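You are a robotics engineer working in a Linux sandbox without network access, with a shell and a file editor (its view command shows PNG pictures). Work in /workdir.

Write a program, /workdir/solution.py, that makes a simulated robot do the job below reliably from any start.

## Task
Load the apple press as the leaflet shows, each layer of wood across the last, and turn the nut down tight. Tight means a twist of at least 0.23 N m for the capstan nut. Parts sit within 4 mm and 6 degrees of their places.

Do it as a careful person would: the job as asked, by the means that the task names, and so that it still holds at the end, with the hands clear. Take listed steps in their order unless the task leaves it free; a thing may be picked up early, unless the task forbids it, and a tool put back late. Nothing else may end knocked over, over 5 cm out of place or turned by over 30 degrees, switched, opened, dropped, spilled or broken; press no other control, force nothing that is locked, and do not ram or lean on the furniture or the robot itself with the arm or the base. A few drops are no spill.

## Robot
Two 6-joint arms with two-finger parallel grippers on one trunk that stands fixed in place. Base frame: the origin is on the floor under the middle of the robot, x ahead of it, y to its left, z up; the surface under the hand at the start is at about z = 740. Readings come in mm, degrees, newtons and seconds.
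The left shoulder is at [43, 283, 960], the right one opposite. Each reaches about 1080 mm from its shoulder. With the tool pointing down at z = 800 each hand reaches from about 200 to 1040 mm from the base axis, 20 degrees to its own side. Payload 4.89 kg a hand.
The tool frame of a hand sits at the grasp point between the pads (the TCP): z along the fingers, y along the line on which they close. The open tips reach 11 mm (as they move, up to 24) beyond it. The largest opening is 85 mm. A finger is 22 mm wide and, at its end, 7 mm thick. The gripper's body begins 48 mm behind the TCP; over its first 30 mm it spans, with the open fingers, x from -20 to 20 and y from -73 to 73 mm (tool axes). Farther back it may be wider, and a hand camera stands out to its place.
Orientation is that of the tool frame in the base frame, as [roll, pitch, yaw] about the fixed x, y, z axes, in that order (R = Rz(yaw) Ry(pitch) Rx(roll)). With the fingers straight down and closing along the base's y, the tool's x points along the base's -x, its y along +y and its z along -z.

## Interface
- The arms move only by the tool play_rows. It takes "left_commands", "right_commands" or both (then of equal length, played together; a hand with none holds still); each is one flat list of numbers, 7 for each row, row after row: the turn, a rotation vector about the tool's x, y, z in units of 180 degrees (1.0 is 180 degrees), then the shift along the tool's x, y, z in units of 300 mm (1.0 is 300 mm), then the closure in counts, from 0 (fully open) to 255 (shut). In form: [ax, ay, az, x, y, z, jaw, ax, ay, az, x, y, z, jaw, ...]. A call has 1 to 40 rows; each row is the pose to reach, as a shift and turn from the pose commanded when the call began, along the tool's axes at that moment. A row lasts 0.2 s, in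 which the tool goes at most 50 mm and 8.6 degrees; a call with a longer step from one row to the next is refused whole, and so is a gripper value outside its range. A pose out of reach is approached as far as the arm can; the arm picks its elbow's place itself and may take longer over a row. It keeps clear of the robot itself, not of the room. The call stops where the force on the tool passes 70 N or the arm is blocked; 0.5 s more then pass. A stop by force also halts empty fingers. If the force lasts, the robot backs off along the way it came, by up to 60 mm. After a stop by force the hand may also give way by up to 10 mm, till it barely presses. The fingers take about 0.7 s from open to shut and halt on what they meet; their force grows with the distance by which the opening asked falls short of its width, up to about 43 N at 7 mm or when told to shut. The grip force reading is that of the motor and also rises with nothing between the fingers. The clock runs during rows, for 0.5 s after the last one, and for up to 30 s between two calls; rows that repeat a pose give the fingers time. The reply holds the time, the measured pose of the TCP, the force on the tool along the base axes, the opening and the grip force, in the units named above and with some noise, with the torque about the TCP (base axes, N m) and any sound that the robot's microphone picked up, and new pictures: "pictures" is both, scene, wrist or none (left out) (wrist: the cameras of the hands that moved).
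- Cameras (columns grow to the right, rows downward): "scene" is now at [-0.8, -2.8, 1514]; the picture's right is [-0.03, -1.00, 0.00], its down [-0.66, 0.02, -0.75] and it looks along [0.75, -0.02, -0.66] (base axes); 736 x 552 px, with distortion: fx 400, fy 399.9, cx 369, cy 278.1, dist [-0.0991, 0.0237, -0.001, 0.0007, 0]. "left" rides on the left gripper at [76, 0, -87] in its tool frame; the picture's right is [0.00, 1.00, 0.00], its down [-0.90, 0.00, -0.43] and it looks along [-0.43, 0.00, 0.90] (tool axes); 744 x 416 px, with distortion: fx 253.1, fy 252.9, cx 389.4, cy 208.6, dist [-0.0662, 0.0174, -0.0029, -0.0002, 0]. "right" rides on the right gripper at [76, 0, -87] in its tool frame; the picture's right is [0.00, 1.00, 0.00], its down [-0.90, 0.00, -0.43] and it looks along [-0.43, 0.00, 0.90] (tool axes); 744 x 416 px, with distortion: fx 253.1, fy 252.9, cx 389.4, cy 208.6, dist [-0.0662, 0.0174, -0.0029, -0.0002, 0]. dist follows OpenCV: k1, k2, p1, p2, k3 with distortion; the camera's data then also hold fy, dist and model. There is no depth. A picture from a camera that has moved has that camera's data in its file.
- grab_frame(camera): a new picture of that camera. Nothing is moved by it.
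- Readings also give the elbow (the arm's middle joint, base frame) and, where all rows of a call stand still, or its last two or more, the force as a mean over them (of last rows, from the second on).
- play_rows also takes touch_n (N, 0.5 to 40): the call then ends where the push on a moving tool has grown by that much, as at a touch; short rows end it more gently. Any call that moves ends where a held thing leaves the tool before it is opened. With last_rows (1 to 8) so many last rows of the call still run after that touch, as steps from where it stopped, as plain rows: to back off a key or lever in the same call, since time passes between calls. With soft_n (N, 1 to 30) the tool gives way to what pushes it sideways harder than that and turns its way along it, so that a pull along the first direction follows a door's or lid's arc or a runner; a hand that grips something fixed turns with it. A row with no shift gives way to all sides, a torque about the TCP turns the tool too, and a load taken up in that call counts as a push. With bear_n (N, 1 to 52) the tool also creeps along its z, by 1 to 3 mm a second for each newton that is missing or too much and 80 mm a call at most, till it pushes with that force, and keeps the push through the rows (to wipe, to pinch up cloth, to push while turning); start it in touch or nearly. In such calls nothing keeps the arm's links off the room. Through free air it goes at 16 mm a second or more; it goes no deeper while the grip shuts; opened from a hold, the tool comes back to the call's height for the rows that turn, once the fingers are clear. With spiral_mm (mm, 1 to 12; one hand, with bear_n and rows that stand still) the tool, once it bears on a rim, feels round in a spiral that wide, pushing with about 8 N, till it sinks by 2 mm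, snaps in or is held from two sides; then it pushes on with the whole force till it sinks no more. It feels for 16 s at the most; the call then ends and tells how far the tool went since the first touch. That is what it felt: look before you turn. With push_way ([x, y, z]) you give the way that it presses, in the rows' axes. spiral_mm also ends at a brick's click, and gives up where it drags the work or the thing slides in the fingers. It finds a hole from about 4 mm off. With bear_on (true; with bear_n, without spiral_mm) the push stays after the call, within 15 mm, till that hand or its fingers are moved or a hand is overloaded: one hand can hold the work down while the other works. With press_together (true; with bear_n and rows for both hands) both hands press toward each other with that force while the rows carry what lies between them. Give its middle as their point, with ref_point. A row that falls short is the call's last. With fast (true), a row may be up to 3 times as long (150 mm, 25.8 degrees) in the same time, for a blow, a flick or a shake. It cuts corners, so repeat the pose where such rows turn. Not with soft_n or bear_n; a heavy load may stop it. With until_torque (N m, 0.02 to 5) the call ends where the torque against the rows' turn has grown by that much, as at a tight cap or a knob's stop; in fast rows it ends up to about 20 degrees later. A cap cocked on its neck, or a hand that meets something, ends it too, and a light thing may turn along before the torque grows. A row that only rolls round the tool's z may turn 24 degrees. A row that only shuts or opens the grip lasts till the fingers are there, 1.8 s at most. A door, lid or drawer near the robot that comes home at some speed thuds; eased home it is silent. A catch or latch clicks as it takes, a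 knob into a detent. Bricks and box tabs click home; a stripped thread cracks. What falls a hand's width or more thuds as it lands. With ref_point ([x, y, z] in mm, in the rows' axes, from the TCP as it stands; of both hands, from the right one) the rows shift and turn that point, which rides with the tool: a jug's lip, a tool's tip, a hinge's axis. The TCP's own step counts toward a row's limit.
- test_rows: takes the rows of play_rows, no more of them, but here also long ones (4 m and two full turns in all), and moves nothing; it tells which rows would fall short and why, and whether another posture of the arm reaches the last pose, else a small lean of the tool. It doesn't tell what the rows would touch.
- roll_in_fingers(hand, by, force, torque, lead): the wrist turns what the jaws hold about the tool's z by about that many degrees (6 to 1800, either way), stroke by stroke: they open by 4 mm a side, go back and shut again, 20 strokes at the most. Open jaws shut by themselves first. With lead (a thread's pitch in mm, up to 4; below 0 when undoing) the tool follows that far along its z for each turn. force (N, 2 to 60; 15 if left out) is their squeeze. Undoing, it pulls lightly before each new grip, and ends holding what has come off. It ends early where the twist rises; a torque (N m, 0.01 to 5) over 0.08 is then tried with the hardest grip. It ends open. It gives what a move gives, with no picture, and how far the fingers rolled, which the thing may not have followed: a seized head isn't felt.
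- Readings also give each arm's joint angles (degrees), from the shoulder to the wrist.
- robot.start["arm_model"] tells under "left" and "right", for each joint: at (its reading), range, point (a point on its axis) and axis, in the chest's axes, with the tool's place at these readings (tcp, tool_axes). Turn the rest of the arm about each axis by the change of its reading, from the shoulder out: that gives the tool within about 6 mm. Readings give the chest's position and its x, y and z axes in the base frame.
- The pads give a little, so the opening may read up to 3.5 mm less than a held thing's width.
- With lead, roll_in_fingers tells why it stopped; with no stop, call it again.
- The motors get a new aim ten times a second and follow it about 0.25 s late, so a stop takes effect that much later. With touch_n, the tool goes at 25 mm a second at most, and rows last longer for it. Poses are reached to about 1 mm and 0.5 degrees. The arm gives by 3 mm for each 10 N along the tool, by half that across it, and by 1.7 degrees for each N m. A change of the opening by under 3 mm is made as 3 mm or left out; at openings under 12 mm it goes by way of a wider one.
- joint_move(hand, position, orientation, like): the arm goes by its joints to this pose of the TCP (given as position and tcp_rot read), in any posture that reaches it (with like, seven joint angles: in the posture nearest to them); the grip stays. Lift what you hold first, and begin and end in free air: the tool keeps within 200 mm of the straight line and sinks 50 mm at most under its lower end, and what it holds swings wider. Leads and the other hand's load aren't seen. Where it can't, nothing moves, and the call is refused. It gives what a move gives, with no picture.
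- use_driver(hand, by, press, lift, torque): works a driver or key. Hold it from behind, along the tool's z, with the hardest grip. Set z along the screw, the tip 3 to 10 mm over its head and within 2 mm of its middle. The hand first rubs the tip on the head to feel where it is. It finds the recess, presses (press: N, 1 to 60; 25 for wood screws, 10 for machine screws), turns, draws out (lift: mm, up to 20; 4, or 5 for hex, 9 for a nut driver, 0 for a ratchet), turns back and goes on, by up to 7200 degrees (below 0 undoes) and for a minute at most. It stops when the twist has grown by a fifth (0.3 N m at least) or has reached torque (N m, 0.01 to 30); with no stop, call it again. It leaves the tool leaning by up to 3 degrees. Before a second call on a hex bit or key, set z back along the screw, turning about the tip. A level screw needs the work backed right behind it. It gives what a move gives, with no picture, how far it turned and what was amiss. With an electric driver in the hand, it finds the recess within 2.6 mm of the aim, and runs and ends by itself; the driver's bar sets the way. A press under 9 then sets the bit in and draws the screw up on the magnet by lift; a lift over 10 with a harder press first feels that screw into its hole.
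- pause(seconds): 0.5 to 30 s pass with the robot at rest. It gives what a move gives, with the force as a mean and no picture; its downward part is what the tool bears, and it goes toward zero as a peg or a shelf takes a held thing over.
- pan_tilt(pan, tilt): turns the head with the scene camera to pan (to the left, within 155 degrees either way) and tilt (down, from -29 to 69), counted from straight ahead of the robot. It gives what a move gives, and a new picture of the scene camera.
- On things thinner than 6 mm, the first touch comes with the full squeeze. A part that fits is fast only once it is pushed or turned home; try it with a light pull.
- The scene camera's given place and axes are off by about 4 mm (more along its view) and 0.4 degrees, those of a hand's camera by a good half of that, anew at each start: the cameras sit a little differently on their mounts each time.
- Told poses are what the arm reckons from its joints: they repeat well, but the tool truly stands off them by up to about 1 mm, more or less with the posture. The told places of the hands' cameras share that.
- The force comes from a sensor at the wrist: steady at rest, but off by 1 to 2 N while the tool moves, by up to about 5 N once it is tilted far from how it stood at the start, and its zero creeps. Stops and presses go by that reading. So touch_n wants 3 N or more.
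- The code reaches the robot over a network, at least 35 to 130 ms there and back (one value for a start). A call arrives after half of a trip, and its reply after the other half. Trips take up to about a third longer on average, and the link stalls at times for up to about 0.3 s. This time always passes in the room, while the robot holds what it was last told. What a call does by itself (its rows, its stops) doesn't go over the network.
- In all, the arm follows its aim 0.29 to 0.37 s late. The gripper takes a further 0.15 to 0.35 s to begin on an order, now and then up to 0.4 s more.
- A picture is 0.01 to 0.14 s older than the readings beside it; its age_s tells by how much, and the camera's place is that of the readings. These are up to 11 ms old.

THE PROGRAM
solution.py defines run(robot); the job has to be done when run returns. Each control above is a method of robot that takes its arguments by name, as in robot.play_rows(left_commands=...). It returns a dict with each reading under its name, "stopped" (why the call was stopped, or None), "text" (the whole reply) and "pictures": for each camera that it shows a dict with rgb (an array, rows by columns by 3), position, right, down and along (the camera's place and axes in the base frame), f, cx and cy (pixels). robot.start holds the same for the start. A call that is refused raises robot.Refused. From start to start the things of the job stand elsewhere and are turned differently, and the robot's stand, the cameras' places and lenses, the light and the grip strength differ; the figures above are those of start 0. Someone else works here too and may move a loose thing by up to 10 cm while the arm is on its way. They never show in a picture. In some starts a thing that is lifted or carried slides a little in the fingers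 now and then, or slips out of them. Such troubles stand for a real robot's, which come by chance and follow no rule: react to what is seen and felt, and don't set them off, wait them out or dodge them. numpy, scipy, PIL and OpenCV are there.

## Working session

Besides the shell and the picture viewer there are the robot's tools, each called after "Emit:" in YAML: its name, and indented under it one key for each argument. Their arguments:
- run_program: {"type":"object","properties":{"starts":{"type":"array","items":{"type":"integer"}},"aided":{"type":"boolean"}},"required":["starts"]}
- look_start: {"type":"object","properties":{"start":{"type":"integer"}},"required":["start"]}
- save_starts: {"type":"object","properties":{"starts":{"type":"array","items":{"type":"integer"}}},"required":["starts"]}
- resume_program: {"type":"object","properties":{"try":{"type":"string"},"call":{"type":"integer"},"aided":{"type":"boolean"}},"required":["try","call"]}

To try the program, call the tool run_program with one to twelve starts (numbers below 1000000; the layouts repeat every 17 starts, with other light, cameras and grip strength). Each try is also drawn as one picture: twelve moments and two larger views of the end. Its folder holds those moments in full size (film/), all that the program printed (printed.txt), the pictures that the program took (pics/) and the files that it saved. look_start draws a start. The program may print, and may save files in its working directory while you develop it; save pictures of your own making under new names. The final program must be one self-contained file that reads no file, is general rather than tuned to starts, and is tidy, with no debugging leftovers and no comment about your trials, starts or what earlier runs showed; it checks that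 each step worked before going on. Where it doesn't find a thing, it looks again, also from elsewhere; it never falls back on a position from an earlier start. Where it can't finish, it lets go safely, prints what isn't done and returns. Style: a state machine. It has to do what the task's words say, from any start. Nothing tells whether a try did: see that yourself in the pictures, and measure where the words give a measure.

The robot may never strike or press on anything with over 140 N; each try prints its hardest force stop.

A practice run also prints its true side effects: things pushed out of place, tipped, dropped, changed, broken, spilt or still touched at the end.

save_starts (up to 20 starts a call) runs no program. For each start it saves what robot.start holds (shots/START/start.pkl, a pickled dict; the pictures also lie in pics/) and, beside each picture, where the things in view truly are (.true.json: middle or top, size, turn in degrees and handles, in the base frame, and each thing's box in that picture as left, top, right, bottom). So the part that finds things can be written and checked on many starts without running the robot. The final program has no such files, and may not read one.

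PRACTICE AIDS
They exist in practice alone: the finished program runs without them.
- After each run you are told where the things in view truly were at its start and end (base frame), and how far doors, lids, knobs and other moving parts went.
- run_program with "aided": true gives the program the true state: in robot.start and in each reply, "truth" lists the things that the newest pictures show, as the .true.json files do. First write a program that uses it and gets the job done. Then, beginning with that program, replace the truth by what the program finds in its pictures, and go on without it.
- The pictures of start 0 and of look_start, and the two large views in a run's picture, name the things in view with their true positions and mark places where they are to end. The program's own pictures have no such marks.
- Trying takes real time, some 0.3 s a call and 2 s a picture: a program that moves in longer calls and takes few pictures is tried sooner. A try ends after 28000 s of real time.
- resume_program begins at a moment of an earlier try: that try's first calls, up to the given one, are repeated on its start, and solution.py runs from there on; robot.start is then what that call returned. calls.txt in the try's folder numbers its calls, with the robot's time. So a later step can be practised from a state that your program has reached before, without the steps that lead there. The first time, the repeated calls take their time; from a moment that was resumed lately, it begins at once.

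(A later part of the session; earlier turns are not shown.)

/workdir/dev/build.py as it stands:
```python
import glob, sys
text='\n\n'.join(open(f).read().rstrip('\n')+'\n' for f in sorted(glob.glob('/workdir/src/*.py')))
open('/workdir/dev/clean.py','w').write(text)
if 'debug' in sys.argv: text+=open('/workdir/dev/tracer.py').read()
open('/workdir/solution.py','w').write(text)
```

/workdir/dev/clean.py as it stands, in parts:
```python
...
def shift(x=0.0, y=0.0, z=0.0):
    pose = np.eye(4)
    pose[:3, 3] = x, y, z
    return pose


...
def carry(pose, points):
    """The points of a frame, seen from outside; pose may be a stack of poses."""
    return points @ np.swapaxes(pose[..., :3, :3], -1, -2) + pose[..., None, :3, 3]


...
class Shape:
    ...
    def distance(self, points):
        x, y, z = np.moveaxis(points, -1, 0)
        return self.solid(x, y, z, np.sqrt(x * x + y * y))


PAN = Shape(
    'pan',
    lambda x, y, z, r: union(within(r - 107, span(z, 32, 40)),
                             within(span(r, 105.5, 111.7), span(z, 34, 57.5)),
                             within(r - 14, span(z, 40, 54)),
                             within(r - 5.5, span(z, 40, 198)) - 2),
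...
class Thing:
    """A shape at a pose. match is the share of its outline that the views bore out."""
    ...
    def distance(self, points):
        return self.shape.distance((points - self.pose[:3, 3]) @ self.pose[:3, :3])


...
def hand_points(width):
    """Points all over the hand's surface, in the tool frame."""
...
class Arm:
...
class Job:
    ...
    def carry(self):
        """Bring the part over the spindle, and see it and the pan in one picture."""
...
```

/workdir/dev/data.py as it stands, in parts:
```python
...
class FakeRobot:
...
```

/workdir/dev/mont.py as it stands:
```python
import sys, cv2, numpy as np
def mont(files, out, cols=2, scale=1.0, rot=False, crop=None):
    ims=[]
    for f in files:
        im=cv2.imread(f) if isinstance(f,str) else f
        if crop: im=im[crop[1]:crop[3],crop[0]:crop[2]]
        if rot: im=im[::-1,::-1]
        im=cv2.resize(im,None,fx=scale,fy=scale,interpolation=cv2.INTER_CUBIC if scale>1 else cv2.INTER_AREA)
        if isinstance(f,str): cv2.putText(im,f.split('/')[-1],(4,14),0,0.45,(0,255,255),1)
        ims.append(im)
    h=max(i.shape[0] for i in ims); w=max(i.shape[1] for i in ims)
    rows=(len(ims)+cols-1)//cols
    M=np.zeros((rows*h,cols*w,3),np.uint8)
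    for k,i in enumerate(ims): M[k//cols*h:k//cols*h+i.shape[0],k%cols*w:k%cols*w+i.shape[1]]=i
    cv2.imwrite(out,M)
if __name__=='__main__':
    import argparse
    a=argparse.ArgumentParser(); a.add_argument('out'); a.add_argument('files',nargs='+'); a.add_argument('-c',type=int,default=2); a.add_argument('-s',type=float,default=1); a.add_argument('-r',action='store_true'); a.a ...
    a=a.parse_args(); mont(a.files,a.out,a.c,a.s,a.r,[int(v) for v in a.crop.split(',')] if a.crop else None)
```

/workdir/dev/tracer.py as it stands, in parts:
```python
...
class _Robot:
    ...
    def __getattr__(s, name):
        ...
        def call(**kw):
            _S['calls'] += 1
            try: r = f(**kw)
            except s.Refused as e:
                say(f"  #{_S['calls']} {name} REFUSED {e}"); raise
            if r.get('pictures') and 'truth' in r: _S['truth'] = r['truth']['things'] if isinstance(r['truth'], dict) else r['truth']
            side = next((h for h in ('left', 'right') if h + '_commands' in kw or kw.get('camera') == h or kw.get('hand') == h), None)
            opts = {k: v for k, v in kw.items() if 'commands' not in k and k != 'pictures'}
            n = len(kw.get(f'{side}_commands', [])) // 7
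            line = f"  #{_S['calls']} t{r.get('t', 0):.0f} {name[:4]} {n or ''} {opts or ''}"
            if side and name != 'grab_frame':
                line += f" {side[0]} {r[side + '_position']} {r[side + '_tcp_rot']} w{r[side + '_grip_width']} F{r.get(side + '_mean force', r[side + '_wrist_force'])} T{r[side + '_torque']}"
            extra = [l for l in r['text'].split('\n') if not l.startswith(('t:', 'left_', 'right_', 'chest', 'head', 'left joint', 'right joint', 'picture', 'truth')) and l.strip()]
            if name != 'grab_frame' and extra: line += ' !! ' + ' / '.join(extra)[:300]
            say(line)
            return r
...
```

```bash
cd /workdir; grep -n "346" runs/016_start27/log.txt | cut -c1-200; n=$(grep -n "passed its limit" runs/016_start27/log.txt | head -1 | cut -d: -f1); sed -n "$((n-42)),$((n+14))p" runs/016_start27/log.txt | cut -c1-230
```

```text
134:  #73 t141 play 3  r [693.8, 10.2, 859.7] [-159.8, 0.5, -59.9] w53.2 F[0.96, 2.86, 0.95] T[0.0, -0.3, 0.02] !! stops so far: 1, the hardest at 346 N / stopped in row 2 (right hand): the force on t
135:** SETBACK stopped in row 2 (right hand): the force on the tool passed its limit at 346 N (the readings are from after the stop); the commanded pose is now the measured one
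137:  #74 t142 play 3  r [693.5, 10.1, 858.6] [-159.4, 0.4, -59.9] w56.4 F[-13.29, -5.34, -5.47] T[0.15, -0.39, -0.05] !! stops so far: 1, the hardest at 346 N
138:  #75 t144 play 7  r [688.0, 6.2, 891.3] [-159.9, 0.4, -59.9] w58.1 F[0.4, 0.7, -0.6] T[-0.05, 0.0, -0.02] !! stops so far: 1, the hardest at 346 N
139:  #76 t146 play 7  r [687.9, 6.2, 979.8] [-159.9, 0.4, -59.9] w58.1 F[0.4, 0.3, -0.2] T[-0.01, 0.04, 0.01] !! stops so far: 1, the hardest at 346 N
141:  #77 t148 play 7  r [742.8, -12.6, 1003.5] [179.7, -0.1, -79.8] w85.3 F[0.1, 0.1, 0.2] T[-0.01, 0.03, -0.02] !! stops so far: 1, the hardest at 346 N
143:  #79 t152 play 14  r [699.9, 23.7, 1003.9] [-179.9, 0.1, 179.9] w85.3 F[0.1, -0.1, 0.5] T[0.03, 0.03, -0.01] !! stops so far: 1, the hardest at 346 N
145:  #81 t156 play 16  r [399.5, -559.4, 1148.2] [179.6, 0.1, 180.0] w85.3 F[0.2, 0.0, 0.4] T[-0.01, 0.06, 0.0] !! stops so far: 1, the hardest at 346 N
146:  #82 t160 play 17  l [753.1, 54.1, 1000.3] [-179.7, 0.2, 59.9] w85.3 F[-0.2, 0.5, 0.4] T[-0.07, -0.01, 0.0] !! stops so far: 1, the hardest at 346 N
178:  #84 t165 play 17  l [659.7, -15.2, 916.2] [161.8, -0.1, 118.8] w0.0 F[0.4, 0.9, 0.4] T[-0.15, 0.08, 0.0] !! stops so far: 1, the hardest at 346 N
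179:  #85 t166 play 3  l [659.8, -15.0, 916.5] [161.7, -0.1, 118.8] w0.0 F[0.5, 0.81, 0.58] T[-0.19, 0.11, 0.01] !! stops so far: 1, the hardest at 346 N
180:  #86 t170 play 14 {'touch_n': 5.0} l [659.8, -14.9, 847.6] [162.0, 0.3, 118.8] w0.0 F[0.9, 0.6, 0.9] T[-0.11, 0.14, 0.02] !! stops so far: 1, the hardest at 346 N
181:  #87 t172 play 10 {'touch_n': 10} l [671.4, -8.1, 847.0] [161.8, -0.1, 118.7] w0.0 F[0.0, 0.2, 0.5] T[-0.1, 0.08, 0.0] !! stops so far: 1, the hardest at 346 N
182:  #88 t174 play 4  l [660.0, -15.1, 847.2] [162.4, 0.1, 118.8] w0.0 F[1.1, 0.7, 0.5] T[-0.11, 0.16, 0.01] !! stops so far: 1, the hardest at 346 N
183:  #89 t176 play 10  l [660.0, -14.8, 972.0] [162.4, 0.1, 118.8] w0.0 F[0.8, 0.5, -0.1] T[-0.08, 0.09, 0.0] !! stops so far: 1, the hardest at 346 N
185:  #90 t179 play 11  l [728.6, 6.4, 1025.3] [179.9, -12.3, 59.8] w85.3 F[0.6, 0.0, 0.1] T[-0.03, 0.09, 0.02] !! stops so far: 1, the hardest at 346 N
192:  #92 t186 play 18  l [397.9, 559.0, 1150.5] [-180.0, -0.1, -179.7] w85.3 F[0.1, 0.4, 0.2] T[-0.07, 0.01, 0.0] !! stops so far: 1, the hardest at 346 N
193:  #93 t188 play 9  r [628.9, -458.2, 921.0] [176.5, 3.3, 171.9] w85.3 F[0.0, -0.5, 0.2] T[0.08, 0.02, -0.01] !! stops so far: 1, the hardest at 346 N
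200:  #95 t190 play 2  r [631.3, -454.5, 880.6] [175.5, 3.4, 171.8] w27.5 F[0.0, 0.0, 0.5] T[-0.01, 0.03, -0.01] !! stops so far: 1, the hardest at 346 N
201:  #96 t192 play 3  r [631.3, -454.5, 880.6] [175.5, 3.4, 171.8] w27.5 F[0.08, 0.03, 0.42] T[-0.01, 0.03, 0.0] !! stops so far: 1, the hardest at 346 N
202:  #97 t194 play 10 {'touch_n': 5.0} r [633.7, -451.8, 835.0] [175.5, 3.4, 171.8] w27.5 F[0.0, 0.3, 0.4] T[-0.05, 0.02, 0.01] !! stops so far: 1, the hardest at 346 N
203:  #98 t196 play 3  r [633.6, -451.7, 835.1] [175.9, 3.4, 171.7] w10.8 F[0.12, 0.2, 0.52] T[-0.1, -0.01, -0.03] !! stops so far: 1, the hardest at 346 N
204:  #99 t198 play 8 {'touch_n': 15} r [634.0, -452.2, 873.3] [175.9, 3.2, 171.8] w10.8 F[0.3, 0.1, -3.8] T[-0.26, 0.09, 0.0] !! stops so far: 1, the hardest at 346 N
206:  #100 t203 play 18  r [620.4, -97.1, 1062.7] [180.0, 0.0, 163.5] w10.8 F[-0.2, -0.5, -2.9] T[-0.18, 0.04, -0.02] !! stops so far: 1, the hardest at 346 N
210:  #102 t204 play 2  r [620.4, -97.3, 1062.6] [180.0, 0.0, 163.5] w10.8 F[0.02, -0.44, -2.85] T[-0.17, 0.12, -0.02] !! stops so far: 1, the hardest at 346 N
211:  #103 t210 play 24 {'touch_n': 5.0} r [720.5, -40.2, 1062.4] [179.4, 0.1, 163.5] w10.8 F[-0.6, -0.2, -2.7] T[-0.22, 0.0, -0.02] !! stops so far: 1, the hardest at 346 N
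217:  #105 t211 play 2  r [721.6, -38.2, 1062.2] [179.4, 0.1, 163.5] w10.8 F[-0.2, -0.3, -2.6] T[-0.21, 0.05, -0.01] !! stops so far: 1, the hardest at 346 N
218:  #106 t213 play 6 {'touch_n': 5.0} r [721.6, -37.7, 1036.8] [179.4, 0.1, 163.5] w10.8 F[0.1, -0.2, -2.4] T[-0.2, 0.09, 0.01] !! stops so far: 1, the hardest at 346 N
219:  #107 t214 play 6 {'touch_n': 5.0} r [721.6, -37.1, 1026.0] [179.4, 0.1, 163.5] w10.8 F[0.0, 0.2, -3.0] T[-0.26, 0.09, 0.01] !! stops so far: 1, the hardest at 346 N
220:  #108 t221 play 30 {'touch_n': 5.0} r [720.7, -38.8, 881.0] [179.4, 0.1, 163.5] w10.8 F[0.4, 0.3, -2.6] T[-0.24, 0.09, 0.01] !! stops so far: 1, the hardest at 346 N
221:  #109 t223 play 5 {'touch_n': 5.0} r [721.6, -37.3, 873.7] [179.3, 0.0, 163.5] w10.8 F[0.5, -0.1, -1.7] T[-0.27, 0.02, 0.0] !! stops so far: 1, the hardest at 346 N
226:  #111 t224 play 3  r [721.7, -37.3, 872.8] [179.3, 0.0, 163.5] w15.1 F[0.18, 0.07, 0.57] T[-0.03, 0.05, 0.0] !! stops so far: 1, the hardest at 346 N
227:  #112 t227 play 7  r [721.6, -38.2, 904.8] [179.3, 0.0, 163.5] w15.1 F[0.3, 0.3, 0.4] T[-0.06, 0.06, -0.01] !! stops so far: 1, the hardest at 346 N
228:  #113 t228 play 6  r [721.1, -37.6, 973.4] [179.3, 0.0, 163.5] w15.1 F[0.5, -0.2, 0.2] T[0.04, 0.08, -0.03] !! stops so far: 1, the hardest at 346 N
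230:  #114 t231 play 11  r [747.9, 5.5, 1027.0] [-179.8, -11.9, 99.7] w85.3 F[0.0, -0.6, -0.3] T[0.08, -0.01, -0.01] !! stops so far: 1, the hardest at 346 N
239:  #116 t241 play 17  r [884.6, -362.5, 873.2] [179.2, 15.7, 178.7] w85.3 F[0.9, 0.8, 1.2] T[-0.09, 0.17, -0.03] !! stops so far: 1, the hardest at 346 N
244:  #118 t243 play 2  r [894.8, -363.8, 832.5] [179.7, 15.1, 179.3] w31.6 F[0.6, 0.6, 1.1] T[-0.09, 0.11, -0.03] !! stops so far: 1, the hardest at 346 N
245:  #119 t244 play 3  r [894.8, -363.8, 832.6] [179.6, 15.1, 179.3] w31.6 F[0.46, 0.45, 0.84] T[-0.05, 0.09, -0.02] !! stops so far: 1, the hardest at 346 N
246:  #120 t246 play 9 {'touch_n': 5.0} r [907.5, -363.2, 789.8] [179.1, 15.5, 179.1] w31.6 F[0.3, 0.4, 0.6] T[-0.04, 0.06, 0.0] !! stops so far: 1, the hardest at 346 N
247:  #121 t248 play 3  r [907.5, -363.3, 789.9] [179.1, 15.5, 179.1] w15.9 F[0.27, 0.4, 0.96] T[-0.03, 0.05, -0.01] !! stops so far: 1, the hardest at 346 N
248:  #122 t251 play 8 {'touch_n': 15} r [907.2, -363.2, 827.1] [179.1, 15.5, 179.1] w15.9 F[0.4, 0.6, -0.1] T[-0.06, 0.07, -0.03] !! stops so far: 1, the hardest at 346 N
250:  #123 t255 play 19  r [693.2, -43.3, 1006.9] [179.6, 21.9, -90.2] w15.9 F[0.3, -0.7, -1.0] T[0.08, 0.0, 0.01] !! stops so far: 1, the hardest at 346 N
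254:  #125 t256 play 2  r [693.1, -43.2, 1007.6] [179.7, 21.9, -90.2] w15.9 F[0.2, -0.8, -1.0] T[0.11, -0.01, 0.01] !! stops so far: 1, the hardest at 346 N
255:  #126 t261 play 20 {'touch_n': 5.0} r [776.0, 7.2, 1007.5] [178.9, 23.6, -91.0] w15.9 F[-0.3, -0.6, -1.0] T[0.05, -0.06, -0.01] !! stops so far: 1, the hardest at 346 N
261:  #128 t262 play 2  r [777.6, 5.4, 1007.4] [177.9, 23.9, -90.7] w15.9 F[0.4, -0.7, -1.3] T[0.08, 0.04, 0.02] !! stops so far: 1, the hardest at 346 N
262:  #129 t264 play 6 {'touch_n': 5.0} r [777.0, 4.7, 982.0] [178.4, 23.9, -91.0] w15.9 F[0.4, -0.7, -0.7] T[0.07, 0.01, 0.03] !! stops so far: 1, the hardest at 346 N
263:  #130 t266 play 6 {'touch_n': 5.0} r [777.1, 4.9, 971.0] [178.4, 23.8, -90.5] w15.9 F[0.3, -0.8, -0.6] T[0.07, 0.02, 0.03] !! stops so far: 1, the hardest at 346 N
264:  #131 t270 play 16 {'touch_n': 5.0} r [777.5, 4.6, 891.9] [178.4, 23.8, -91.0] w15.9 F[0.3, -0.5, -1.0] T[0.05, 0.01, 0.02] !! stops so far: 1, the hardest at 346 N
265:  #132 t272 play 5 {'touch_n': 5.0} r [775.1, 4.6, 884.7] [178.6, 23.7, -90.9] w15.9 F[1.9, -0.7, 2.4] T[0.01, -0.06, 0.08] !! stops so far: 1, the hardest at 346 N
269:  #134 t273 play 1 {'touch_n': 15} r [775.0, 4.7, 888.4] [178.4, 23.8, -91.0] w15.9 F[0.3, -0.5, -1.5] T[0.08, 0.01, 0.01] !! stops so far: 1, the hardest at 346 N
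270:  #135 t274 play 2  r [776.7, 2.5, 888.1] [178.9, 24.9, -90.2] w15.9 F[-0.2, 0.2, -1.1] T[0.04, -0.03, -0.01] !! stops so far: 1, the hardest at 346 N
271:  #136 t276 play 3 {'touch_n': 5.0} r [774.8, 2.2, 885.5] [179.4, 24.7, -89.9] w15.9 F[0.5, -0.8, -0.2] T[0.05, 0.02, 0.02] !! stops so far: 1, the hardest at 346 N / stopped in row 3 (right hand)
275:  #138 t277 play 1 {'touch_n': 15} r [775.9, 2.3, 890.3] [179.5, 24.8, -90.0] w15.9 F[0.6, -0.1, -1.3] T[0.07, 0.05, 0.02] !! stops so far: 1, the hardest at 346 N
276:  #139 t278 play 2  r [775.0, 1.1, 890.0] [180.0, 25.5, -90.5] w15.9 F[1.1, 2.3, -0.5] T[0.2, 0.04, -0.11] !! stops so far: 1, the hardest at 346 N
277:  #140 t279 play 4 {'touch_n': 5.0} r [774.5, 0.9, 886.4] [180.0, 26.0, -90.5] w15.9 F[0.9, 2.5, 0.0] T[0.09, 0.03, -0.06] !! stops so far: 1, the hardest at 346 N / stopped in row 4 (right hand):
281:  #142 t280 play 1 {'touch_n': 15} r [774.6, 1.1, 890.4] [-179.9, 25.7, -90.3] w15.9 F[1.4, 5.4, -3.4] T[0.16, -0.11, -0.23] !! stops so far: 1, the hardest at 346 N
282:  #143 t281 play 2  r [774.7, 1.3, 890.8] [-179.7, 25.5, -89.8] w15.9 F[2.5, 8.3, -3.7] T[0.29, -0.12, -0.35] !! stops so far: 1, the hardest at 346 N
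283:  #144 t283 play 5 {'touch_n': 5.0} r [774.9, 1.1, 890.1] [-179.8, 25.9, -89.9] w15.9 F[0.5, 0.0, -0.9] T[0.14, 0.0, -0.03] !! stops so far: 1, the hardest at 346 N / stopped in row 4 (right hand)
287:  #146 t284 play 1 {'touch_n': 15} r [775.0, 1.0, 895.6] [-179.8, 25.9, -89.9] w15.9 F[0.3, -0.8, -1.5] T[0.12, -0.01, 0.01] !! stops so far: 1, the hardest at 346 N
290:  #147 t288 play 19 {'touch_n': 15} r [774.8, 1.2, 987.3] [-179.7, 25.9, -89.9] w15.9 F[0.2, -1.0, -1.2] T[0.14, -0.01, 0.0] !! stops so far: 1, the hardest at 346 N
292:  #148 t290 play 3  r [774.5, 1.3, 1008.4] [-179.8, 25.9, -89.9] w15.9 F[0.5, -0.4, -1.6] T[0.06, 0.03, 0.02] !! stops so far: 1, the hardest at 346 N
293:  #149 t291 play 2 {'touch_n': 5.0} r [774.7, 1.8, 1009.2] [-179.3, 23.3, -89.1] w15.9 F[0.4, -0.4, -1.3] T[0.06, 0.04, 0.02] !! stops so far: 1, the hardest at 346 N
299:  #151 t292 play 2  r [776.6, 3.7, 1008.6] [179.6, 23.3, -89.5] w15.9 F[0.5, -0.7, -0.9] T[0.07, 0.03, 0.03] !! stops so far: 1, the hardest at 346 N
300:  #152 t294 play 6 {'touch_n': 5.0} r [776.8, 4.7, 982.5] [179.1, 23.6, -90.1] w15.9 F[0.0, -0.5, -1.0] T[0.04, -0.03, 0.01] !! stops so far: 1, the hardest at 346 N
301:  #153 t296 play 6 {'touch_n': 5.0} r [776.8, 3.8, 972.1] [179.1, 23.6, -90.1] w15.9 F[-0.1, -1.1, -0.8] T[0.12, -0.04, 0.0] !! stops so far: 1, the hardest at 346 N
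302:  #154 t300 play 17 {'touch_n': 5.0} r [776.9, 4.3, 892.2] [179.6, 23.1, -89.9] w15.9 F[0.4, -0.5, -0.4] T[0.02, 0.02, 0.03] !! stops so far: 1, the hardest at 346 N
303:  #155 t301 play 5 {'touch_n': 5.0} r [774.3, 3.7, 884.7] [179.0, 23.5, -89.6] w15.9 F[0.3, -0.3, -0.1] T[0.07, 0.01, 0.04] !! stops so far: 1, the hardest at 346 N
307:  #157 t302 play 1 {'touch_n': 15} r [774.8, 3.5, 888.8] [179.0, 23.5, -89.6] w15.9 F[0.0, -0.9, -1.4] T[0.13, -0.04, 0.0] !! stops so far: 1, the hardest at 346 N
308:  #158 t303 play 2  r [775.4, 1.5, 889.0] [-179.7, 25.0, -90.0] w15.9 F[0.2, -0.7, -1.2] T[0.09, -0.01, 0.0] !! stops so far: 1, the hardest at 346 N
309:  #159 t305 play 3 {'touch_n': 5.0} r [775.0, 1.4, 886.1] [-179.7, 24.9, -89.9] w15.9 F[0.6, -0.5, -0.1] T[0.02, 0.01, 0.02] !! stops so far: 1, the hardest at 346 N / stopped in row 3 (right hand
313:  #161 t306 play 1 {'touch_n': 15} r [775.4, 1.4, 890.6] [-179.7, 24.9, -90.0] w15.9 F[0.0, -0.8, -1.6] T[0.14, -0.04, -0.01] !! stops so far: 1, the hardest at 346 N
314:  #162 t307 play 2  r [775.3, 1.0, 890.4] [-179.7, 25.5, -90.1] w15.9 F[0.3, 2.3, -2.5] T[0.2, -0.07, -0.13] !! stops so far: 1, the hardest at 346 N
315:  #163 t308 play 4 {'touch_n': 5.0} r [774.9, 1.1, 888.6] [-179.6, 25.5, -90.0] w15.9 F[0.5, 2.6, -3.0] T[0.16, -0.12, -0.14] !! stops so far: 1, the hardest at 346 N / stopped in row 4 (right han
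319:  #165 t309 play 1 {'touch_n': 15} r [775.3, 1.2, 893.4] [-179.5, 25.2, -89.9] w15.9 F[1.0, 3.1, -2.5] T[0.15, -0.07, -0.14] !! stops so far: 1, the hardest at 346 N
320:  #166 t310 play 2  r [775.4, 1.9, 894.7] [-178.7, 24.0, -89.1] w15.9 F[1.1, 4.3, -1.4] T[0.25, -0.06, -0.2] !! stops so far: 1, the hardest at 346 N
321:  #167 t311 play 1 {'touch_n': 5.0} r [775.3, 2.1, 892.7] [-178.7, 24.0, -88.9] w15.9 F[1.4, 4.5, 0.7] T[0.31, 0.03, -0.2] !! stops so far: 1, the hardest at 346 N
322:  #168 t313 play 5 {'touch_n': 5.0} r [774.3, 2.5, 886.3] [-178.5, 23.3, -89.1] w15.9 F[1.7, 3.0, -1.6] T[0.16, -0.08, -0.15] !! stops so far: 1, the hardest at 346 N / stopped in row 5 (right han
327:  #170 t315 play 3  r [774.5, 0.1, 886.8] [-178.4, 23.1, -88.8] w20.8 F[0.51, 0.79, -0.8] T[0.09, -0.01, 0.01] !! stops so far: 1, the hardest at 346 N
328:  #171 t317 play 7  r [773.7, -12.9, 916.3] [-178.4, 23.1, -88.8] w20.8 F[0.1, -0.5, -0.5] T[0.09, -0.01, -0.01] !! stops so far: 1, the hardest at 346 N
329:  #172 t319 play 5  r [773.8, -12.6, 976.0] [-178.4, 23.1, -88.8] w20.8 F[0.2, -0.6, -0.8] T[0.13, -0.02, 0.0] !! stops so far: 1, the hardest at 346 N
331:  #173 t322 play 12  r [722.7, 47.2, 1027.3] [179.7, -12.2, -39.7] w84.8 F[0.2, 0.5, 0.7] T[-0.02, 0.05, -0.04] !! stops so far: 1, the hardest at 346 N
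335:  #175 t326 play 15  r [730.0, 5.4, 1027.1] [179.9, 11.9, -120.2] w84.8 F[0.1, 0.2, -0.6] T[-0.01, 0.01, -0.02] !! stops so far: 1, the hardest at 346 N
345:  #177 t334 play 16  r [399.8, -559.6, 1147.4] [179.7, -0.1, 179.8] w84.8 F[-0.1, -0.1, 0.3] T[0.03, -0.01, -0.02] !! stops so far: 1, the hardest at 346 N
346:  #178 t338 play 16  l [774.8, 81.3, 959.0] [-179.6, -21.5, -90.6] w85.3 F[-2.6, 0.8, -0.7] T[-0.15, -0.34, 0.11] !! stops so far: 1, the hardest at 346 N
352:  #180 t340 play 4  l [773.8, 38.9, 1004.4] [-179.7, -12.0, -100.1] w85.3 F[-1.5, 1.0, -0.6] T[-0.17, -0.19, 0.0] !! stops so far: 1, the hardest at 346 N
354:  #182 t344 play 16  l [759.1, 95.7, 993.7] [-164.9, -0.1, 160.0] w85.3 F[-1.5, 0.3, -0.2] T[-0.03, -0.19, 0.04] !! stops so far: 1, the hardest at 346 N
356:  #184 t346 play 9  l [693.6, -2.8, 989.4] [-180.0, 12.3, -159.8] w85.3 F[0.1, 1.2, 0.5] T[-0.17, 0.01, -0.03] !! stops so far: 1, the hardest at 346 N
370:  #186 t352 play 16  l [401.0, 559.8, 1151.4] [179.9, -0.1, 180.0] w85.3 F[-0.5, -0.3, 0.1] T[0.06, -0.08, -0.01] !! stops so far: 1, the hardest at 346 N
371:  #187 t353 play 2  r [401.0, -560.6, 1151.4] [-179.8, 0.3, -179.8] w84.8 F[-0.2, 0.2, 0.1] T[-0.03, -0.02, -0.03] !! stops so far: 1, the hardest at 346 N
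372:  #188 t354 play 2  r [399.9, -559.6, 1150.7] [179.8, -0.1, 179.8] w84.8 F[0.0, -0.1, 0.0] T[0.01, -0.01, -0.01] !! stops so far: 1, the hardest at 346 N
373:  #189 t355 play 2  l [399.7, 559.8, 1149.3] [179.8, -0.1, 180.0] w85.3 F[-0.4, 0.3, 0.3] T[-0.06, -0.04, -0.01] !! stops so far: 1, the hardest at 346 N
374:  #190 t356 pan_  {'pan': 0, 'tilt': 42} !! stops so far: 1, the hardest at 346 N
< truncated lines 94-299 >
...] T[0.0, 0.03, 0.04] !! stops so far: 1, the hardest at 346 N
893:  #458 t865 play 9 {'until_torque': 0.13} l [742.5, 30.7, 954.2] [179.7, -0.6, 4.5] w32.1 F[7.2, 6.5, 0.1] T[0.16, -0.22, 0.04] !! stops so far: 1, the hardest at 346 N
894:  #459 t868 play 3  l [742.5, 30.7, 954.2] [179.7, -0.6, 4.2] w37.3 F[-0.24, 0.68, 0.13] T[-0.08, -0.05, 0.01] !! stops so far: 1, the hardest at 346 N
895:  #460 t870 play 7  l [739.5, 28.7, 985.9] [179.4, -0.2, 4.6] w37.3 F[-0.3, 0.8, -0.2] T[-0.13, -0.04, -0.02] !! stops so far: 1, the hardest at 346 N
897:  #461 t874 play 20  l [739.8, 29.6, 987.7] [179.5, 0.0, 163.3] w47.2 F[-0.2, 0.5, -0.2] T[-0.08, -0.02, 0.01] !! stops so far: 1, the hardest at 346 N
898:  #462 t879 play 21  l [741.1, 29.5, 990.1] [179.8, 0.0, -37.4] w47.2 F[0.0, 0.4, 0.1] T[-0.07, 0.03, 0.0] !! stops so far: 1, the hardest at 346 N
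901:  #464 t880 play 2  l [741.3, 29.5, 986.9] [179.8, 0.0, -36.9] w47.2 F[-0.2, 0.5, 0.6] T[-0.09, -0.03, 0.01] !! stops so far: 1, the hardest at 346 N
902:  #465 t882 play 7 {'touch_n': 5.0} l [741.2, 30.4, 955.6] [-179.8, 0.3, -36.4] w47.2 F[-0.3, 0.3, 0.1] T[-0.08, -0.03, 0.02] !! stops so far: 1, the hardest at 346 N
903:  #466 t884 play 3  l [741.4, 30.7, 955.8] [-179.7, 0.3, -36.4] w31.6 F[-0.64, 2.5, 0.53] T[-0.12, -0.05, -0.01] !! stops so far: 1, the hardest at 346 N
904:  #467 t889 play 21 {'until_torque': 0.13} l [742.3, 30.6, 955.0] [-179.8, 0.4, 168.5] w31.6 F[4.9, 4.3, 0.3] T[0.15, -0.12, 0.04] !! stops so far: 1, the hardest at 346 N
905:  #468 t894 play 21 {'until_torque': 0.13} l [740.2, 30.3, 954.4] [-180.0, 0.2, 13.5] w30.8 F[2.9, 3.2, -0.2] T[-0.06, 0.03, 0.05] !! stops so far: 1, the hardest at 346 N
906:  #469 t895 play 2 {'until_torque': 0.13} l [740.2, 30.7, 954.4] [-180.0, 0.3, -1.6] w30.8 F[2.5, 3.4, 1.6] T[-0.06, 0.01, 0.06] !! stops so far: 1, the hardest at 346 N
907:  #470 t897 play 3  l [740.2, 30.8, 954.4] [-180.0, 0.3, -1.7] w35.9 F[-0.09, 0.52, -0.02] T[-0.09, -0.06, 0.0] !! stops so far: 1, the hardest at 346 N
908:  #471 t899 play 7  l [740.2, 28.9, 985.4] [-180.0, 0.3, -1.7] w35.9 F[0.1, 0.5, -0.2] T[-0.07, 0.03, 0.0] !! stops so far: 1, the hardest at 346 N
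910:  #472 t904 play 20  l [740.5, 29.6, 988.2] [179.9, -0.5, 152.2] w47.2 F[-0.2, 0.6, -0.1] T[-0.08, -0.03, -0.01] !! stops so far: 1, the hardest at 346 N
911:  #473 t906 play 8  l [740.9, 29.5, 989.5] [-179.9, 0.2, -154.1] w47.2 F[-0.4, 0.3, -0.3] T[-0.06, -0.07, 0.01] !! stops so far: 1, the hardest at 346 N
914:  #475 t908 play 2  l [740.8, 30.6, 985.0] [180.0, 0.1, -148.2] w47.2 F[0.0, 0.5, 0.4] T[-0.1, 0.01, 0.02] !! stops so far: 1, the hardest at 346 N
915:  #476 t910 play 7 {'touch_n': 5.0} l [741.1, 29.5, 951.8] [180.0, 0.1, -148.2] w47.2 F[-0.3, 0.6, 0.5] T[-0.11, -0.03, 0.02] !! stops so far: 1, the hardest at 346 N
916:  #477 t912 play 3  l [740.9, 30.0, 951.9] [179.9, 0.2, -148.0] w30.5 F[-1.12, 1.9, 0.49] T[-0.04, 0.01, -0.01] !! stops so far: 1, the hardest at 346 N
917:  #478 t916 play 21 {'until_torque': 0.13} l [742.4, 31.6, 951.1] [-179.9, 0.1, 54.8] w30.5 F[0.4, 8.0, 0.3] T[-0.02, -0.33, 0.03] !! stops so far: 1, the hardest at 346 N
918:  #479 t919 play 7 {'until_torque': 0.13} l [742.9, 30.6, 951.0] [179.9, 0.0, 2.1] w30.5 F[6.6, 9.6, 0.1] T[0.24, -0.09, 0.04] !! stops so far: 1, the hardest at 346 N
919:  #480 t921 play 3  l [743.0, 30.7, 951.0] [179.9, 0.0, 2.1] w34.8 F[-0.37, 0.87, 0.23] T[-0.1, -0.06, 0.01] !! stops so far: 1, the hardest at 346 N
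920:  #481 t923 play 7  l [740.2, 27.3, 983.3] [179.5, 0.0, 1.6] w34.8 F[-0.4, 0.7, -0.4] T[-0.1, -0.04, 0.0] !! stops so far: 1, the hardest at 346 N
922:  #482 t928 play 20  l [741.1, 29.2, 985.8] [-179.8, 0.0, 157.3] w46.7 F[-0.3, 0.6, -0.1] T[-0.13, -0.03, 0.0] !! stops so far: 1, the hardest at 346 N
923:  #483 t930 play 6  l [741.5, 30.0, 987.1] [179.7, -0.1, -164.1] w46.7 F[-0.3, 0.5, -0.1] T[-0.09, -0.03, -0.01] !! stops so far: 1, the hardest at 346 N
926:  #485 t931 play 2  l [740.0, 30.3, 983.7] [-179.8, -0.2, -163.1] w46.7 F[-0.3, 0.6, 0.4] T[-0.1, -0.04, 0.01] !! stops so far: 1, the hardest at 346 N
927:  #486 t933 play 7 {'touch_n': 5.0} l [742.1, 30.0, 951.1] [179.9, 0.2, -163.1] w46.7 F[-0.3, 0.6, 0.7] T[-0.09, -0.04, 0.01] !! stops so far: 1, the hardest at 346 N
928:  #487 t935 play 3  l [742.2, 30.5, 951.1] [179.8, 0.2, -163.1] w32.1 F[-0.77, 1.87, 0.93] T[0.07, 0.11, 0.02] !! stops so far: 1, the hardest at 346 N
929:  #488 t940 play 21 {'until_torque': 0.13} l [741.5, 30.3, 950.2] [179.8, -0.2, 41.8] w32.1 F[5.5, 4.8, 0.4] T[0.04, -0.04, 0.04] !! stops so far: 1, the hardest at 346 N
930:  #489 t942 play 6 {'until_torque': 0.13} l [741.4, 30.6, 950.0] [179.8, -0.1, -3.4] w32.1 F[10.8, 6.8, 0.5] T[0.31, -0.26, 0.02] !! stops so far: 1, the hardest at 346 N
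931:  #490 t944 play 3  l [741.4, 30.6, 949.9] [179.8, -0.1, -3.4] w37.3 F[-0.21, 0.54, 0.55] T[-0.09, -0.04, 0.0] !! stops so far: 1, the hardest at 346 N
932:  #491 t946 play 7  l [738.0, 27.8, 982.1] [179.3, 0.4, -3.4] w37.3 F[0.0, 0.5, -0.5] T[-0.07, 0.01, -0.01] !! stops so far: 1, the hardest at 346 N
934:  #492 t951 play 20  l [739.4, 28.5, 983.9] [179.4, 0.1, 155.3] w47.2 F[-0.1, 0.4, -0.2] T[-0.05, -0.01, 0.0] !! stops so far: 1, the hardest at 346 N
935:  #493 t956 play 21  l [741.1, 30.4, 986.7] [179.9, -0.1, -45.1] w47.2 F[-0.1, 0.4, 0.2] T[-0.07, -0.01, 0.01] !! stops so far: 1, the hardest at 346 N
938:  #495 t957 play 2  l [740.8, 29.5, 982.2] [179.9, -0.1, -44.7] w47.2 F[-0.6, 0.5, 0.5] T[-0.1, -0.09, 0.01] !! stops so far: 1, the hardest at 346 N
939:  #496 t959 play 7 {'touch_n': 5.0} l [741.7, 30.0, 950.7] [179.9, -0.1, -44.2] w47.2 F[-0.5, 0.6, 0.6] T[-0.1, -0.08, 0.0] !! stops so far: 1, the hardest at 346 N
940:  #497 t961 play 3  l [742.1, 30.4, 950.7] [-179.9, 0.2, -43.8] w31.6 F[0.65, 1.73, 0.56] T[-0.03, 0.01, 0.05] !! stops so far: 1, the hardest at 346 N
941:  #498 t965 play 21 {'until_torque': 0.13} l [740.1, 30.3, 950.3] [-179.9, 0.4, -168.8] w30.8 F[-0.3, 1.8, 1.1] T[-0.13, 0.12, -0.11] !! stops so far: 1, the hardest at 346 N / stopped in row 18 (
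942:  #499 t967 play 3  l [740.1, 30.3, 950.3] [-179.9, 0.4, -168.2] w35.9 F[-0.03, 0.82, 0.11] T[-0.07, 0.01, 0.01] !! stops so far: 1, the hardest at 346 N
943:  #500 t969 play 7  l [739.8, 30.3, 981.9] [-179.9, 0.4, -168.2] w35.9 F[-0.1, 0.2, 0.0] T[-0.04, 0.0, -0.01] !! stops so far: 1, the hardest at 346 N
945:  #501 t971 play 5  l [741.4, 29.0, 987.2] [179.9, 0.0, -141.2] w47.2 F[-0.5, 0.6, -0.3] T[-0.11, -0.05, 0.01] !! stops so far: 1, the hardest at 346 N
948:  #503 t972 play 2  l [741.1, 31.0, 981.8] [179.9, -0.1, -134.4] w47.2 F[-0.3, 0.4, 0.5] T[-0.08, -0.04, 0.0] !! stops so far: 1, the hardest at 346 N
949:  #504 t974 play 7 {'touch_n': 5.0} l [741.3, 28.6, 950.0] [179.9, 0.0, -134.5] w47.2 F[-0.2, 0.7, 0.4] T[-0.11, -0.01, 0.03] !! stops so far: 1, the hardest at 346 N
950:  #505 t976 play 3  l [740.8, 29.2, 950.1] [-180.0, 0.2, -134.5] w30.5 F[-0.36, 0.87, 0.59] T[-0.01, 0.11, 0.06] !! stops so far: 1, the hardest at 346 N
951:  #506 t978 play 6  l [740.7, 29.3, 950.1] [180.0, 0.1, -138.1] w30.5 F[-0.43, 0.84, 0.6] T[-0.24, -0.15, 0.09] !! stops so far: 1, the hardest at 346 N
952:  #507 t980 play 6  l [740.7, 29.4, 950.1] [-180.0, 0.1, -141.9] w30.5 F[-0.52, 0.96, 0.48] T[0.09, 0.19, 0.14] !! stops so far: 1, the hardest at 346 N
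953:  #508 t982 play 6  l [740.6, 29.5, 950.0] [180.0, 0.1, -146.0] w30.5 F[-0.33, 0.72, 0.63] T[0.04, 0.02, 0.17] !! stops so far: 1, the hardest at 346 N
954:  #509 t983 play 6  l [740.6, 29.5, 950.0] [179.9, 0.1, -149.7] w30.5 F[-0.89, 3.52, 0.63] T[-0.26, -0.12, 0.22] !! stops so far: 1, the hardest at 346 N
955:  #510 t986 play 6  l [740.5, 29.6, 950.0] [179.9, 0.1, -153.9] w30.5 F[-1.28, 3.5, 0.57] T[-0.26, -0.16, 0.24] !! stops so far: 1, the hardest at 346 N
956:  #511 t987 play 6  l [740.4, 29.7, 950.0] [-180.0, 0.1, -157.6] w30.5 F[-1.02, 3.81, 0.8] T[0.05, 0.18, 0.37] !! stops so far: 1, the hardest at 346 N
957:  #512 t989 play 6  l [740.4, 29.7, 950.0] [-180.0, 0.1, -161.5] w30.5 F[-1.11, 3.95, 0.58] T[-0.17, 0.0, 0.42] !! stops so far: 1, the hardest at 346 N
958:  #513 t991 play 3  l [741.3, 29.1, 950.0] [179.9, 0.1, -162.5] w35.9 F[-0.95, 1.67, 0.25] T[-0.09, -0.04, 0.0] !! stops so far: 1, the hardest at 346 N
959:  #514 t993 play 7  l [740.7, 29.3, 981.7] [179.9, 0.1, -162.5] w35.9 F[-0.3, 0.2, -0.3] T[-0.04, -0.04, -0.01] !! stops so far: 1, the hardest at 346 N
961:  #515 t997 play 16  l [398.0, 559.7, 1145.9] [-179.7, 0.3, 180.0] w85.3 F[-0.2, 0.5, 0.0] T[-0.08, -0.02, 0.01] !! stops so far: 1, the hardest at 346 N
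962:  #516 t998 play 2  l [399.9, 560.5, 1149.0] [179.8, -0.2, 180.0] w85.3 F[0.0, 0.5, -0.3] T[-0.08, 0.02, 0.02] !! stops so far: 1, the hardest at 346 N
963:  #517 t999 play 2  l [399.6, 559.6, 1149.0] [-179.7, -0.1, -180.0] w85.3 F[-0.3, 0.7, -0.1] T[-0.11, -0.03, 0.01] !! stops so far: 1, the hardest at 346 N
964:  #518 t1000 play 2  r [400.2, -559.5, 1150.7] [-179.8, -0.1, -179.7] w84.8 F[0.0, -0.8, 0.3] T[0.13, 0.01, -0.02] !! stops so far: 1, the hardest at 346 N
== CHECK at call 51
  #52 t97 play 8  l [726.1, 4.0, 1024.8] [-179.9, -12.2, 59.7] w85.3 F[0.8, 0.2, 0.2] T[-0.05, 0.08, 0.02]
  #53 t0 grab  {'camera': 'left'}
    fit[follow_press] pan n1 m0.81 moved [-0.4, 0.2, -0.0] [739.8, 29.1, 740.0] yaw 0.0 tilt 0.0 | ERR [-0.2, -0.9, -0.0] dyaw 0.0 true tilt 0
    fit[check] bag n1 m0.62 moved [7.0, 0.3, -0.2] [739.4, 29.7, 779.8] yaw -30.0 tilt 0.1 | ERR [-0.6, -0.3, 0.3] dyaw 0.0 true tilt 0
== CHOOSE at call 53
   plan bag right cost 8.9 place 1 grip at [23.8, 41.3, 34.5] lean 18 askew 0 open 60
== APPROACH at call 53
  #54 t102 play 18  l [399.9, 560.3, 1150.5] [-180.0, 0.1, -179.8] w85.3 F[-0.2, -0.1, -0.4] T[0.0, -0.04, -0.01]
  #55 t107 play 19  r [847.5, -114.0, 864.5] [-162.3, -0.3, 179.8] w85.3 F[-0.3, 0.3, 0.9] T[0.01, 0.01, 0.0]
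  #56 t0 grab  {'camera': 'right'}
    fit[approach] bag n1 m0.64 moved [-0.0, -0.8, -0.4] [847.0, -188.8, 748.1] yaw 30.0 tilt 0.7 | ERR [-0.1, -0.9, -1.4] dyaw 0.0 true tilt 0
    fit[has_gone] bag n1 m0.63 moved [-0.1, -0.7, -0.4] [847.0, -188.7, 748.2] yaw 30.0 tilt 0.5 | ERR [-0.2, -0.8, -1.3] dyaw 0.0 true tilt 0
    fit[has_gone] half-moon board n1 m0.69 moved [-0.0, -0.3, -0.7] [927.0, -331.4, 747.8] yaw 179.5 tilt 7.4 | ERR [-0.7, -0.1, -0.7] dyaw 0.5 true tilt 8
    fit[approach] bag n4 m0.65 moved [-0.1, 0.6, 0.6] [846.7, -188.2, 748.8] yaw 30.1 tilt 0.3 | ERR [-0.3, -0.3, -0.7] dyaw 0.0 true tilt 0
== GRASP at call 56
  #57 t108 play 2  r [847.9, -127.6, 827.3] [-162.3, 0.1, -179.9] w60.5 F[-0.1, 0.3, 1.1] T[0.04, 0.03, -0.01]
  #58 t110 play 3  r [847.8, -127.3, 827.4] [-162.3, 0.0, -179.9] w60.5 F[0.02, 0.35, 1.15] T[0.02, 0.05, -0.02]
  #59 t112 play 10 {'touch_n': 5.0} r [847.1, -140.4, 784.0] [-162.3, 0.0, -179.9] w60.5 F[-0.1, 0.4, 1.1] T[0.0, 0.02, 0.0]
  #60 t115 play 3  r [846.9, -141.1, 784.9] [-162.2, 0.1, 180.0] w49.1 F[-0.68, -0.34, 3.35] T[0.15, -0.08, -0.06]
  #61 t117 play 8 {'touch_n': 15} r [846.9, -140.5, 820.6] [-162.1, 0.1, -179.9] w49.1 F[0.0, 0.0, -2.1] T[0.21, 0.03, -0.03]
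== CARRY at call 61
  #62 t122 play 20  r [614.9, -51.0, 995.2] [-162.0, 0.0, -60.0] w49.1 F[0.8, 0.3, -2.4] T[-0.12, 0.21, 0.0]
  #63 t0 grab  {'camera': 'right'}
    fit[measure_load] bag n1 m0.66 moved [1.6, -1.5, 0.1] [656.5, -28.5, 959.3] yaw 150.2 tilt 1.3 | ERR [1.7, -0.8, -1.2] dyaw 0.0 true tilt 0
    fit[measure_load] bag n1 m0.66 moved [1.7, -1.4, -0.1] [656.6, -28.4, 959.2] yaw 150.2 tilt 1.1 | ERR [1.8, -0.7, -1.3] dyaw 0.0 true tilt 0
  #64 t123 play 2  r [615.0, -51.0, 997.6] [-161.9, 0.0, -60.0] w49.1 F[0.4, 0.5, -2.7] T[-0.11, 0.17, -0.03]
  #65 t128 play 19 {'touch_n': 5.0} r [692.1, 3.5, 997.0] [-162.0, 0.0, -60.0] w49.1 F[0.3, 0.2, -2.8] T[-0.1, 0.15, 0.0]
  #66 t0 grab  {'camera': 'right'}
    fit[measure_load] bag n1 m0.65 moved [-0.0, -0.1, -0.3] [733.7, 25.9, 960.9] yaw 150.1 tilt 1.0 | ERR [1.8, -1.4, -1.7] dyaw 0.0 true tilt 0
    fit[measure_load] bag n1 m0.65 moved [-0.1, -0.1, -0.2] [733.7, 25.8, 960.9] yaw 150.1 tilt 1.0 | ERR [1.8, -1.4, -1.6] dyaw 0.0 true tilt 0
    fit[follow_press] pan n1 m0.62 moved [1.8, -1.3, -0.0] [741.7, 27.8, 740.0] yaw 0.0 tilt 0.0 | ERR [1.6, -2.3, -0.0] dyaw 0.0 true tilt 0
== LOWER at call 66
  #67 t129 play 2  r [694.1, 1.6, 996.9] [-162.0, 0.0, -60.0] w49.1 F[0.0, 0.4, -2.9] T[-0.11, 0.1, -0.01]
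  #68 t130 play 4 {'touch_n': 5.0} r [693.2, 1.6, 977.6] [-161.9, 0.0, -60.0] w49.1 F[0.8, 0.7, -2.6] T[-0.16, 0.21, 0.02]
  #69 t132 play 5 {'touch_n': 5.0} r [694.3, 2.1, 968.6] [-162.0, 0.0, -60.0] w49.1 F[0.7, 0.6, -2.5] T[-0.15, 0.19, 0.0]
  #70 t138 play 23 {'touch_n': 5.0} r [694.7, 2.2, 855.1] [-162.0, 0.0, -60.0] w49.1 F[0.9, 0.8, -2.7] T[-0.18, 0.25, 0.0]
  #71 t139 play 5 {'touch_n': 5.0} r [693.7, 1.7, 847.9] [-162.2, 0.1, -60.5] w49.1 F[0.8, 1.5, -1.2] T[-0.12, 0.19, -0.01]
  #72 t0 grab  {'camera': 'right'}
    fit[measure_load] bag n1 m0.66 moved [0.2, -0.2, 0.4] [735.6, 23.6, 812.0] yaw 149.7 tilt 1.1 | ERR [1.8, -1.7, -1.5] dyaw 0.0 true tilt 0
    fit[measure_load] bag n1 m0.64 moved [0.1, -0.4, 0.5] [735.5, 23.3, 812.1] yaw 149.7 tilt 1.0 | ERR [1.6, -1.9, -1.4] dyaw 0.0 true tilt 0
== RELEASE at call 72
  #73 t141 play 3  r [693.8, 10.2, 859.7] [-159.8, 0.5, -59.9] w53.2 F[0.96, 2.86, 0.95] T[0.0, -0.3, 0.02] !! stops so far: 1, the hardest at 346 N / stopped in row 2 (right hand): the force on the tool passed its limit at 346 N 
** SETBACK stopped in row 2 (right hand): the force on the tool passed its limit at 346 N (the readings are from after the stop); the commanded pose is now the measured one
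== RECOVER at call 73
  #74 t142 play 3  r [693.5, 10.1, 858.6] [-159.4, 0.4, -59.9] w56.4 F[-13.29, -5.34, -5.47] T[0.15, -0.39, -0.05] !! stops so far: 1, the hardest at 346 N
  #75 t144 play 7  r [688.0, 6.2, 891.3] [-159.9, 0.4, -59.9] w58.1 F[0.4, 0.7, -0.6] T[-0.05, 0.0, -0.02] !! stops so far: 1, the hardest at 346 N
  #76 t146 play 7  r [687.9, 6.2, 979.8] [-159.9, 0.4, -59.9] w58.1 F[0.4, 0.3, -0.2] T[-0.01, 0.04, 0.01] !! stops so far: 1, the hardest at 346 N
== SEARCH at call 76
  #77 t148 play 7  r [742.8, -12.6, 1003.5] [179.7, -0.1, -79.8] w85.3 F[0.1, 0.1, 0.2] T[-0.01, 0.03, -0.02] !! stops so far: 1, the hardest at 346 N
  #78 t0 grab  {'camera': 'right'}
  #79 t152 play 14  r [699.9, 23.7, 1003.9] [-179.9, 0.1, 179.9] w85.3 F[0.1, -0.1, 0.5] T[0.03, 0.03, -0.01] !! stops so far: 1, the hardest at 346 N
  #80 t0 grab  {'camera': 'right'}
  #81 t156 play 16  r [399.5, -559.4, 1148.2] [179.6, 0.1, 180.0] w85.3 F[0.2, 0.0, 0.4] T[-0.01, 0.06, 0.0] !! stops so far: 1, the hardest at 346 N
  #82 t160 play 17  l [753.1, 54.1, 1000.3] [-179.7, 0.2, 59.9] w85.3 F[-0.2, 0.5, 0.4] T[-0.07, -0.01, 0.0] !! stops so far: 1, the hardest at 346 N
  #83 t0 grab  {'camera': 'left'}
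    fit[follow_press] pan n3 m0.64 moved [0.3, 2.5, -0.0] [741.9, 30.3, 740.0] yaw 0.0 tilt 0.0 | ERR [-0.1, -0.8, -0.0] dyaw 0.0 true tilt 0
```

```bash
cd /workdir && sed -i "s/'picture', 'truth'))/'picture', 'truth', 'stops so far'))/" dev/tracer.py && sed -i 's/ !! stops so far: 1, the hardest at 346 N\( \/\)\?/ /' runs/016_start27/log.txt; grep mounts runs/016_start27/log.txt | head -1; ls runs/016_start27/ | grep -v state_; ls runs/016_start27/pics | grep -E "^0(6|7|8)" | grep png; python3 - <<'EOF'
import sys; sys.path.insert(0,'/workdir/dev')
from data import *
r=FakeRobot(10); arm=Arm(r,'right')
def P(p,e):
    m=shift(*p); m[:3,:3]=Rotation.from_euler('xyz',e,True).as_matrix(); return m
for p,e,w,pan in (([693.7, 1.7, 847.9],[-162.2, 0.1, -60.5],49,(740,30)),([693.7, 1.7, 847.9],[-162.2, 0.1, -60.5],54,(740,30)),([693.8, 10.2, 859.7],[-159.8, 0.5, -59.9],53,(742,31)),([693.5, 10.1, 858.6],[-159.4, 0.4, -59.9],56,(742,31)),([693.5, 10.1, 858.6],[-159.4, 0.4, -59.9],58,(742,31))):
    t=P(p,e); pts=carry(t,hand_points(w)); d=Thing(PAN,shift(*pan,740)).distance(pts); i=d.argmin(); print(w,d.min().round(1),hand_points(w)[i].round(1),pts[i].round(1))
EOF
python3 -c "
import cv2,numpy as np
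a=[cv2.imread('/workdir/runs/016_start27/pics/%s.png'%n) for n in ('072_right','078_right')]
cv2.imwrite('/workdir/w/a.png',np.vstack([cv2.resize(x,None,fx=1.6,fy=1.6,interpolation=cv2.INTER_CUBIC) for x in a]))"
```

```text
   mounts [[-1.35, -0.27, -2.51, 0.06, 0.11, -0.16, 0.17, 0.05, 0.74], [1.07, 1.51, -3.69, 0.06, 0.08, -0.06, -0.47, -0.1, -0.9]]
calls.txt
film
film.png
log.txt
pics
printed.txt
solution.py
060_left.png
066_left.png
070_right.png
080_right.png
083_right.png
49 3.1 [ -3.7 -54.5 -26.7] [730.   26.4 890. ]
54 1.1 [ -3.7 -57.  -27.6] [731.8  27.4 891.6]
53 1.0 [  4.5 -54.5 -21.4] [734.1  28.  898.6]
56 0.4 [  4.5 -56.  -22. ] [734.6  28.4 898.9]
58 -0.4 [  4.5 -57.  -22.4] [735.2  28.8 899.6][ WARN:0@0.007] global loadsave.cpp:275 findDecoder imread_('/workdir/runs/016_start27/pics/072_right.png'): can't open/read file: check file path/integrity
[ WARN:0@0.007] global loadsave.cpp:275 findDecoder imread_('/workdir/runs/016_start27/pics/078_right.png'): can't open/read file: check file path/integrity
Traceback (most recent call last):
  File "<string>", line 4, in <module>
    cv2.imwrite('/workdir/w/a.png',np.vstack([cv2.resize(x,None,fx=1.6,fy=1.6,interpolation=cv2.INTER_CUBIC) for x in a]))
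                                              ~~~~~~~~~~^^^^^^^^^^^^^^^^^^^^^^^^^^^^^^^^^^^^^^^^^^^^^^^^^^^^
cv2.error: OpenCV(4.12.0) /io/opencv/modules/imgproc/src/resize.cpp:4208: error: (-215:Assertion failed) !ssize.empty() in function 'resize'
```

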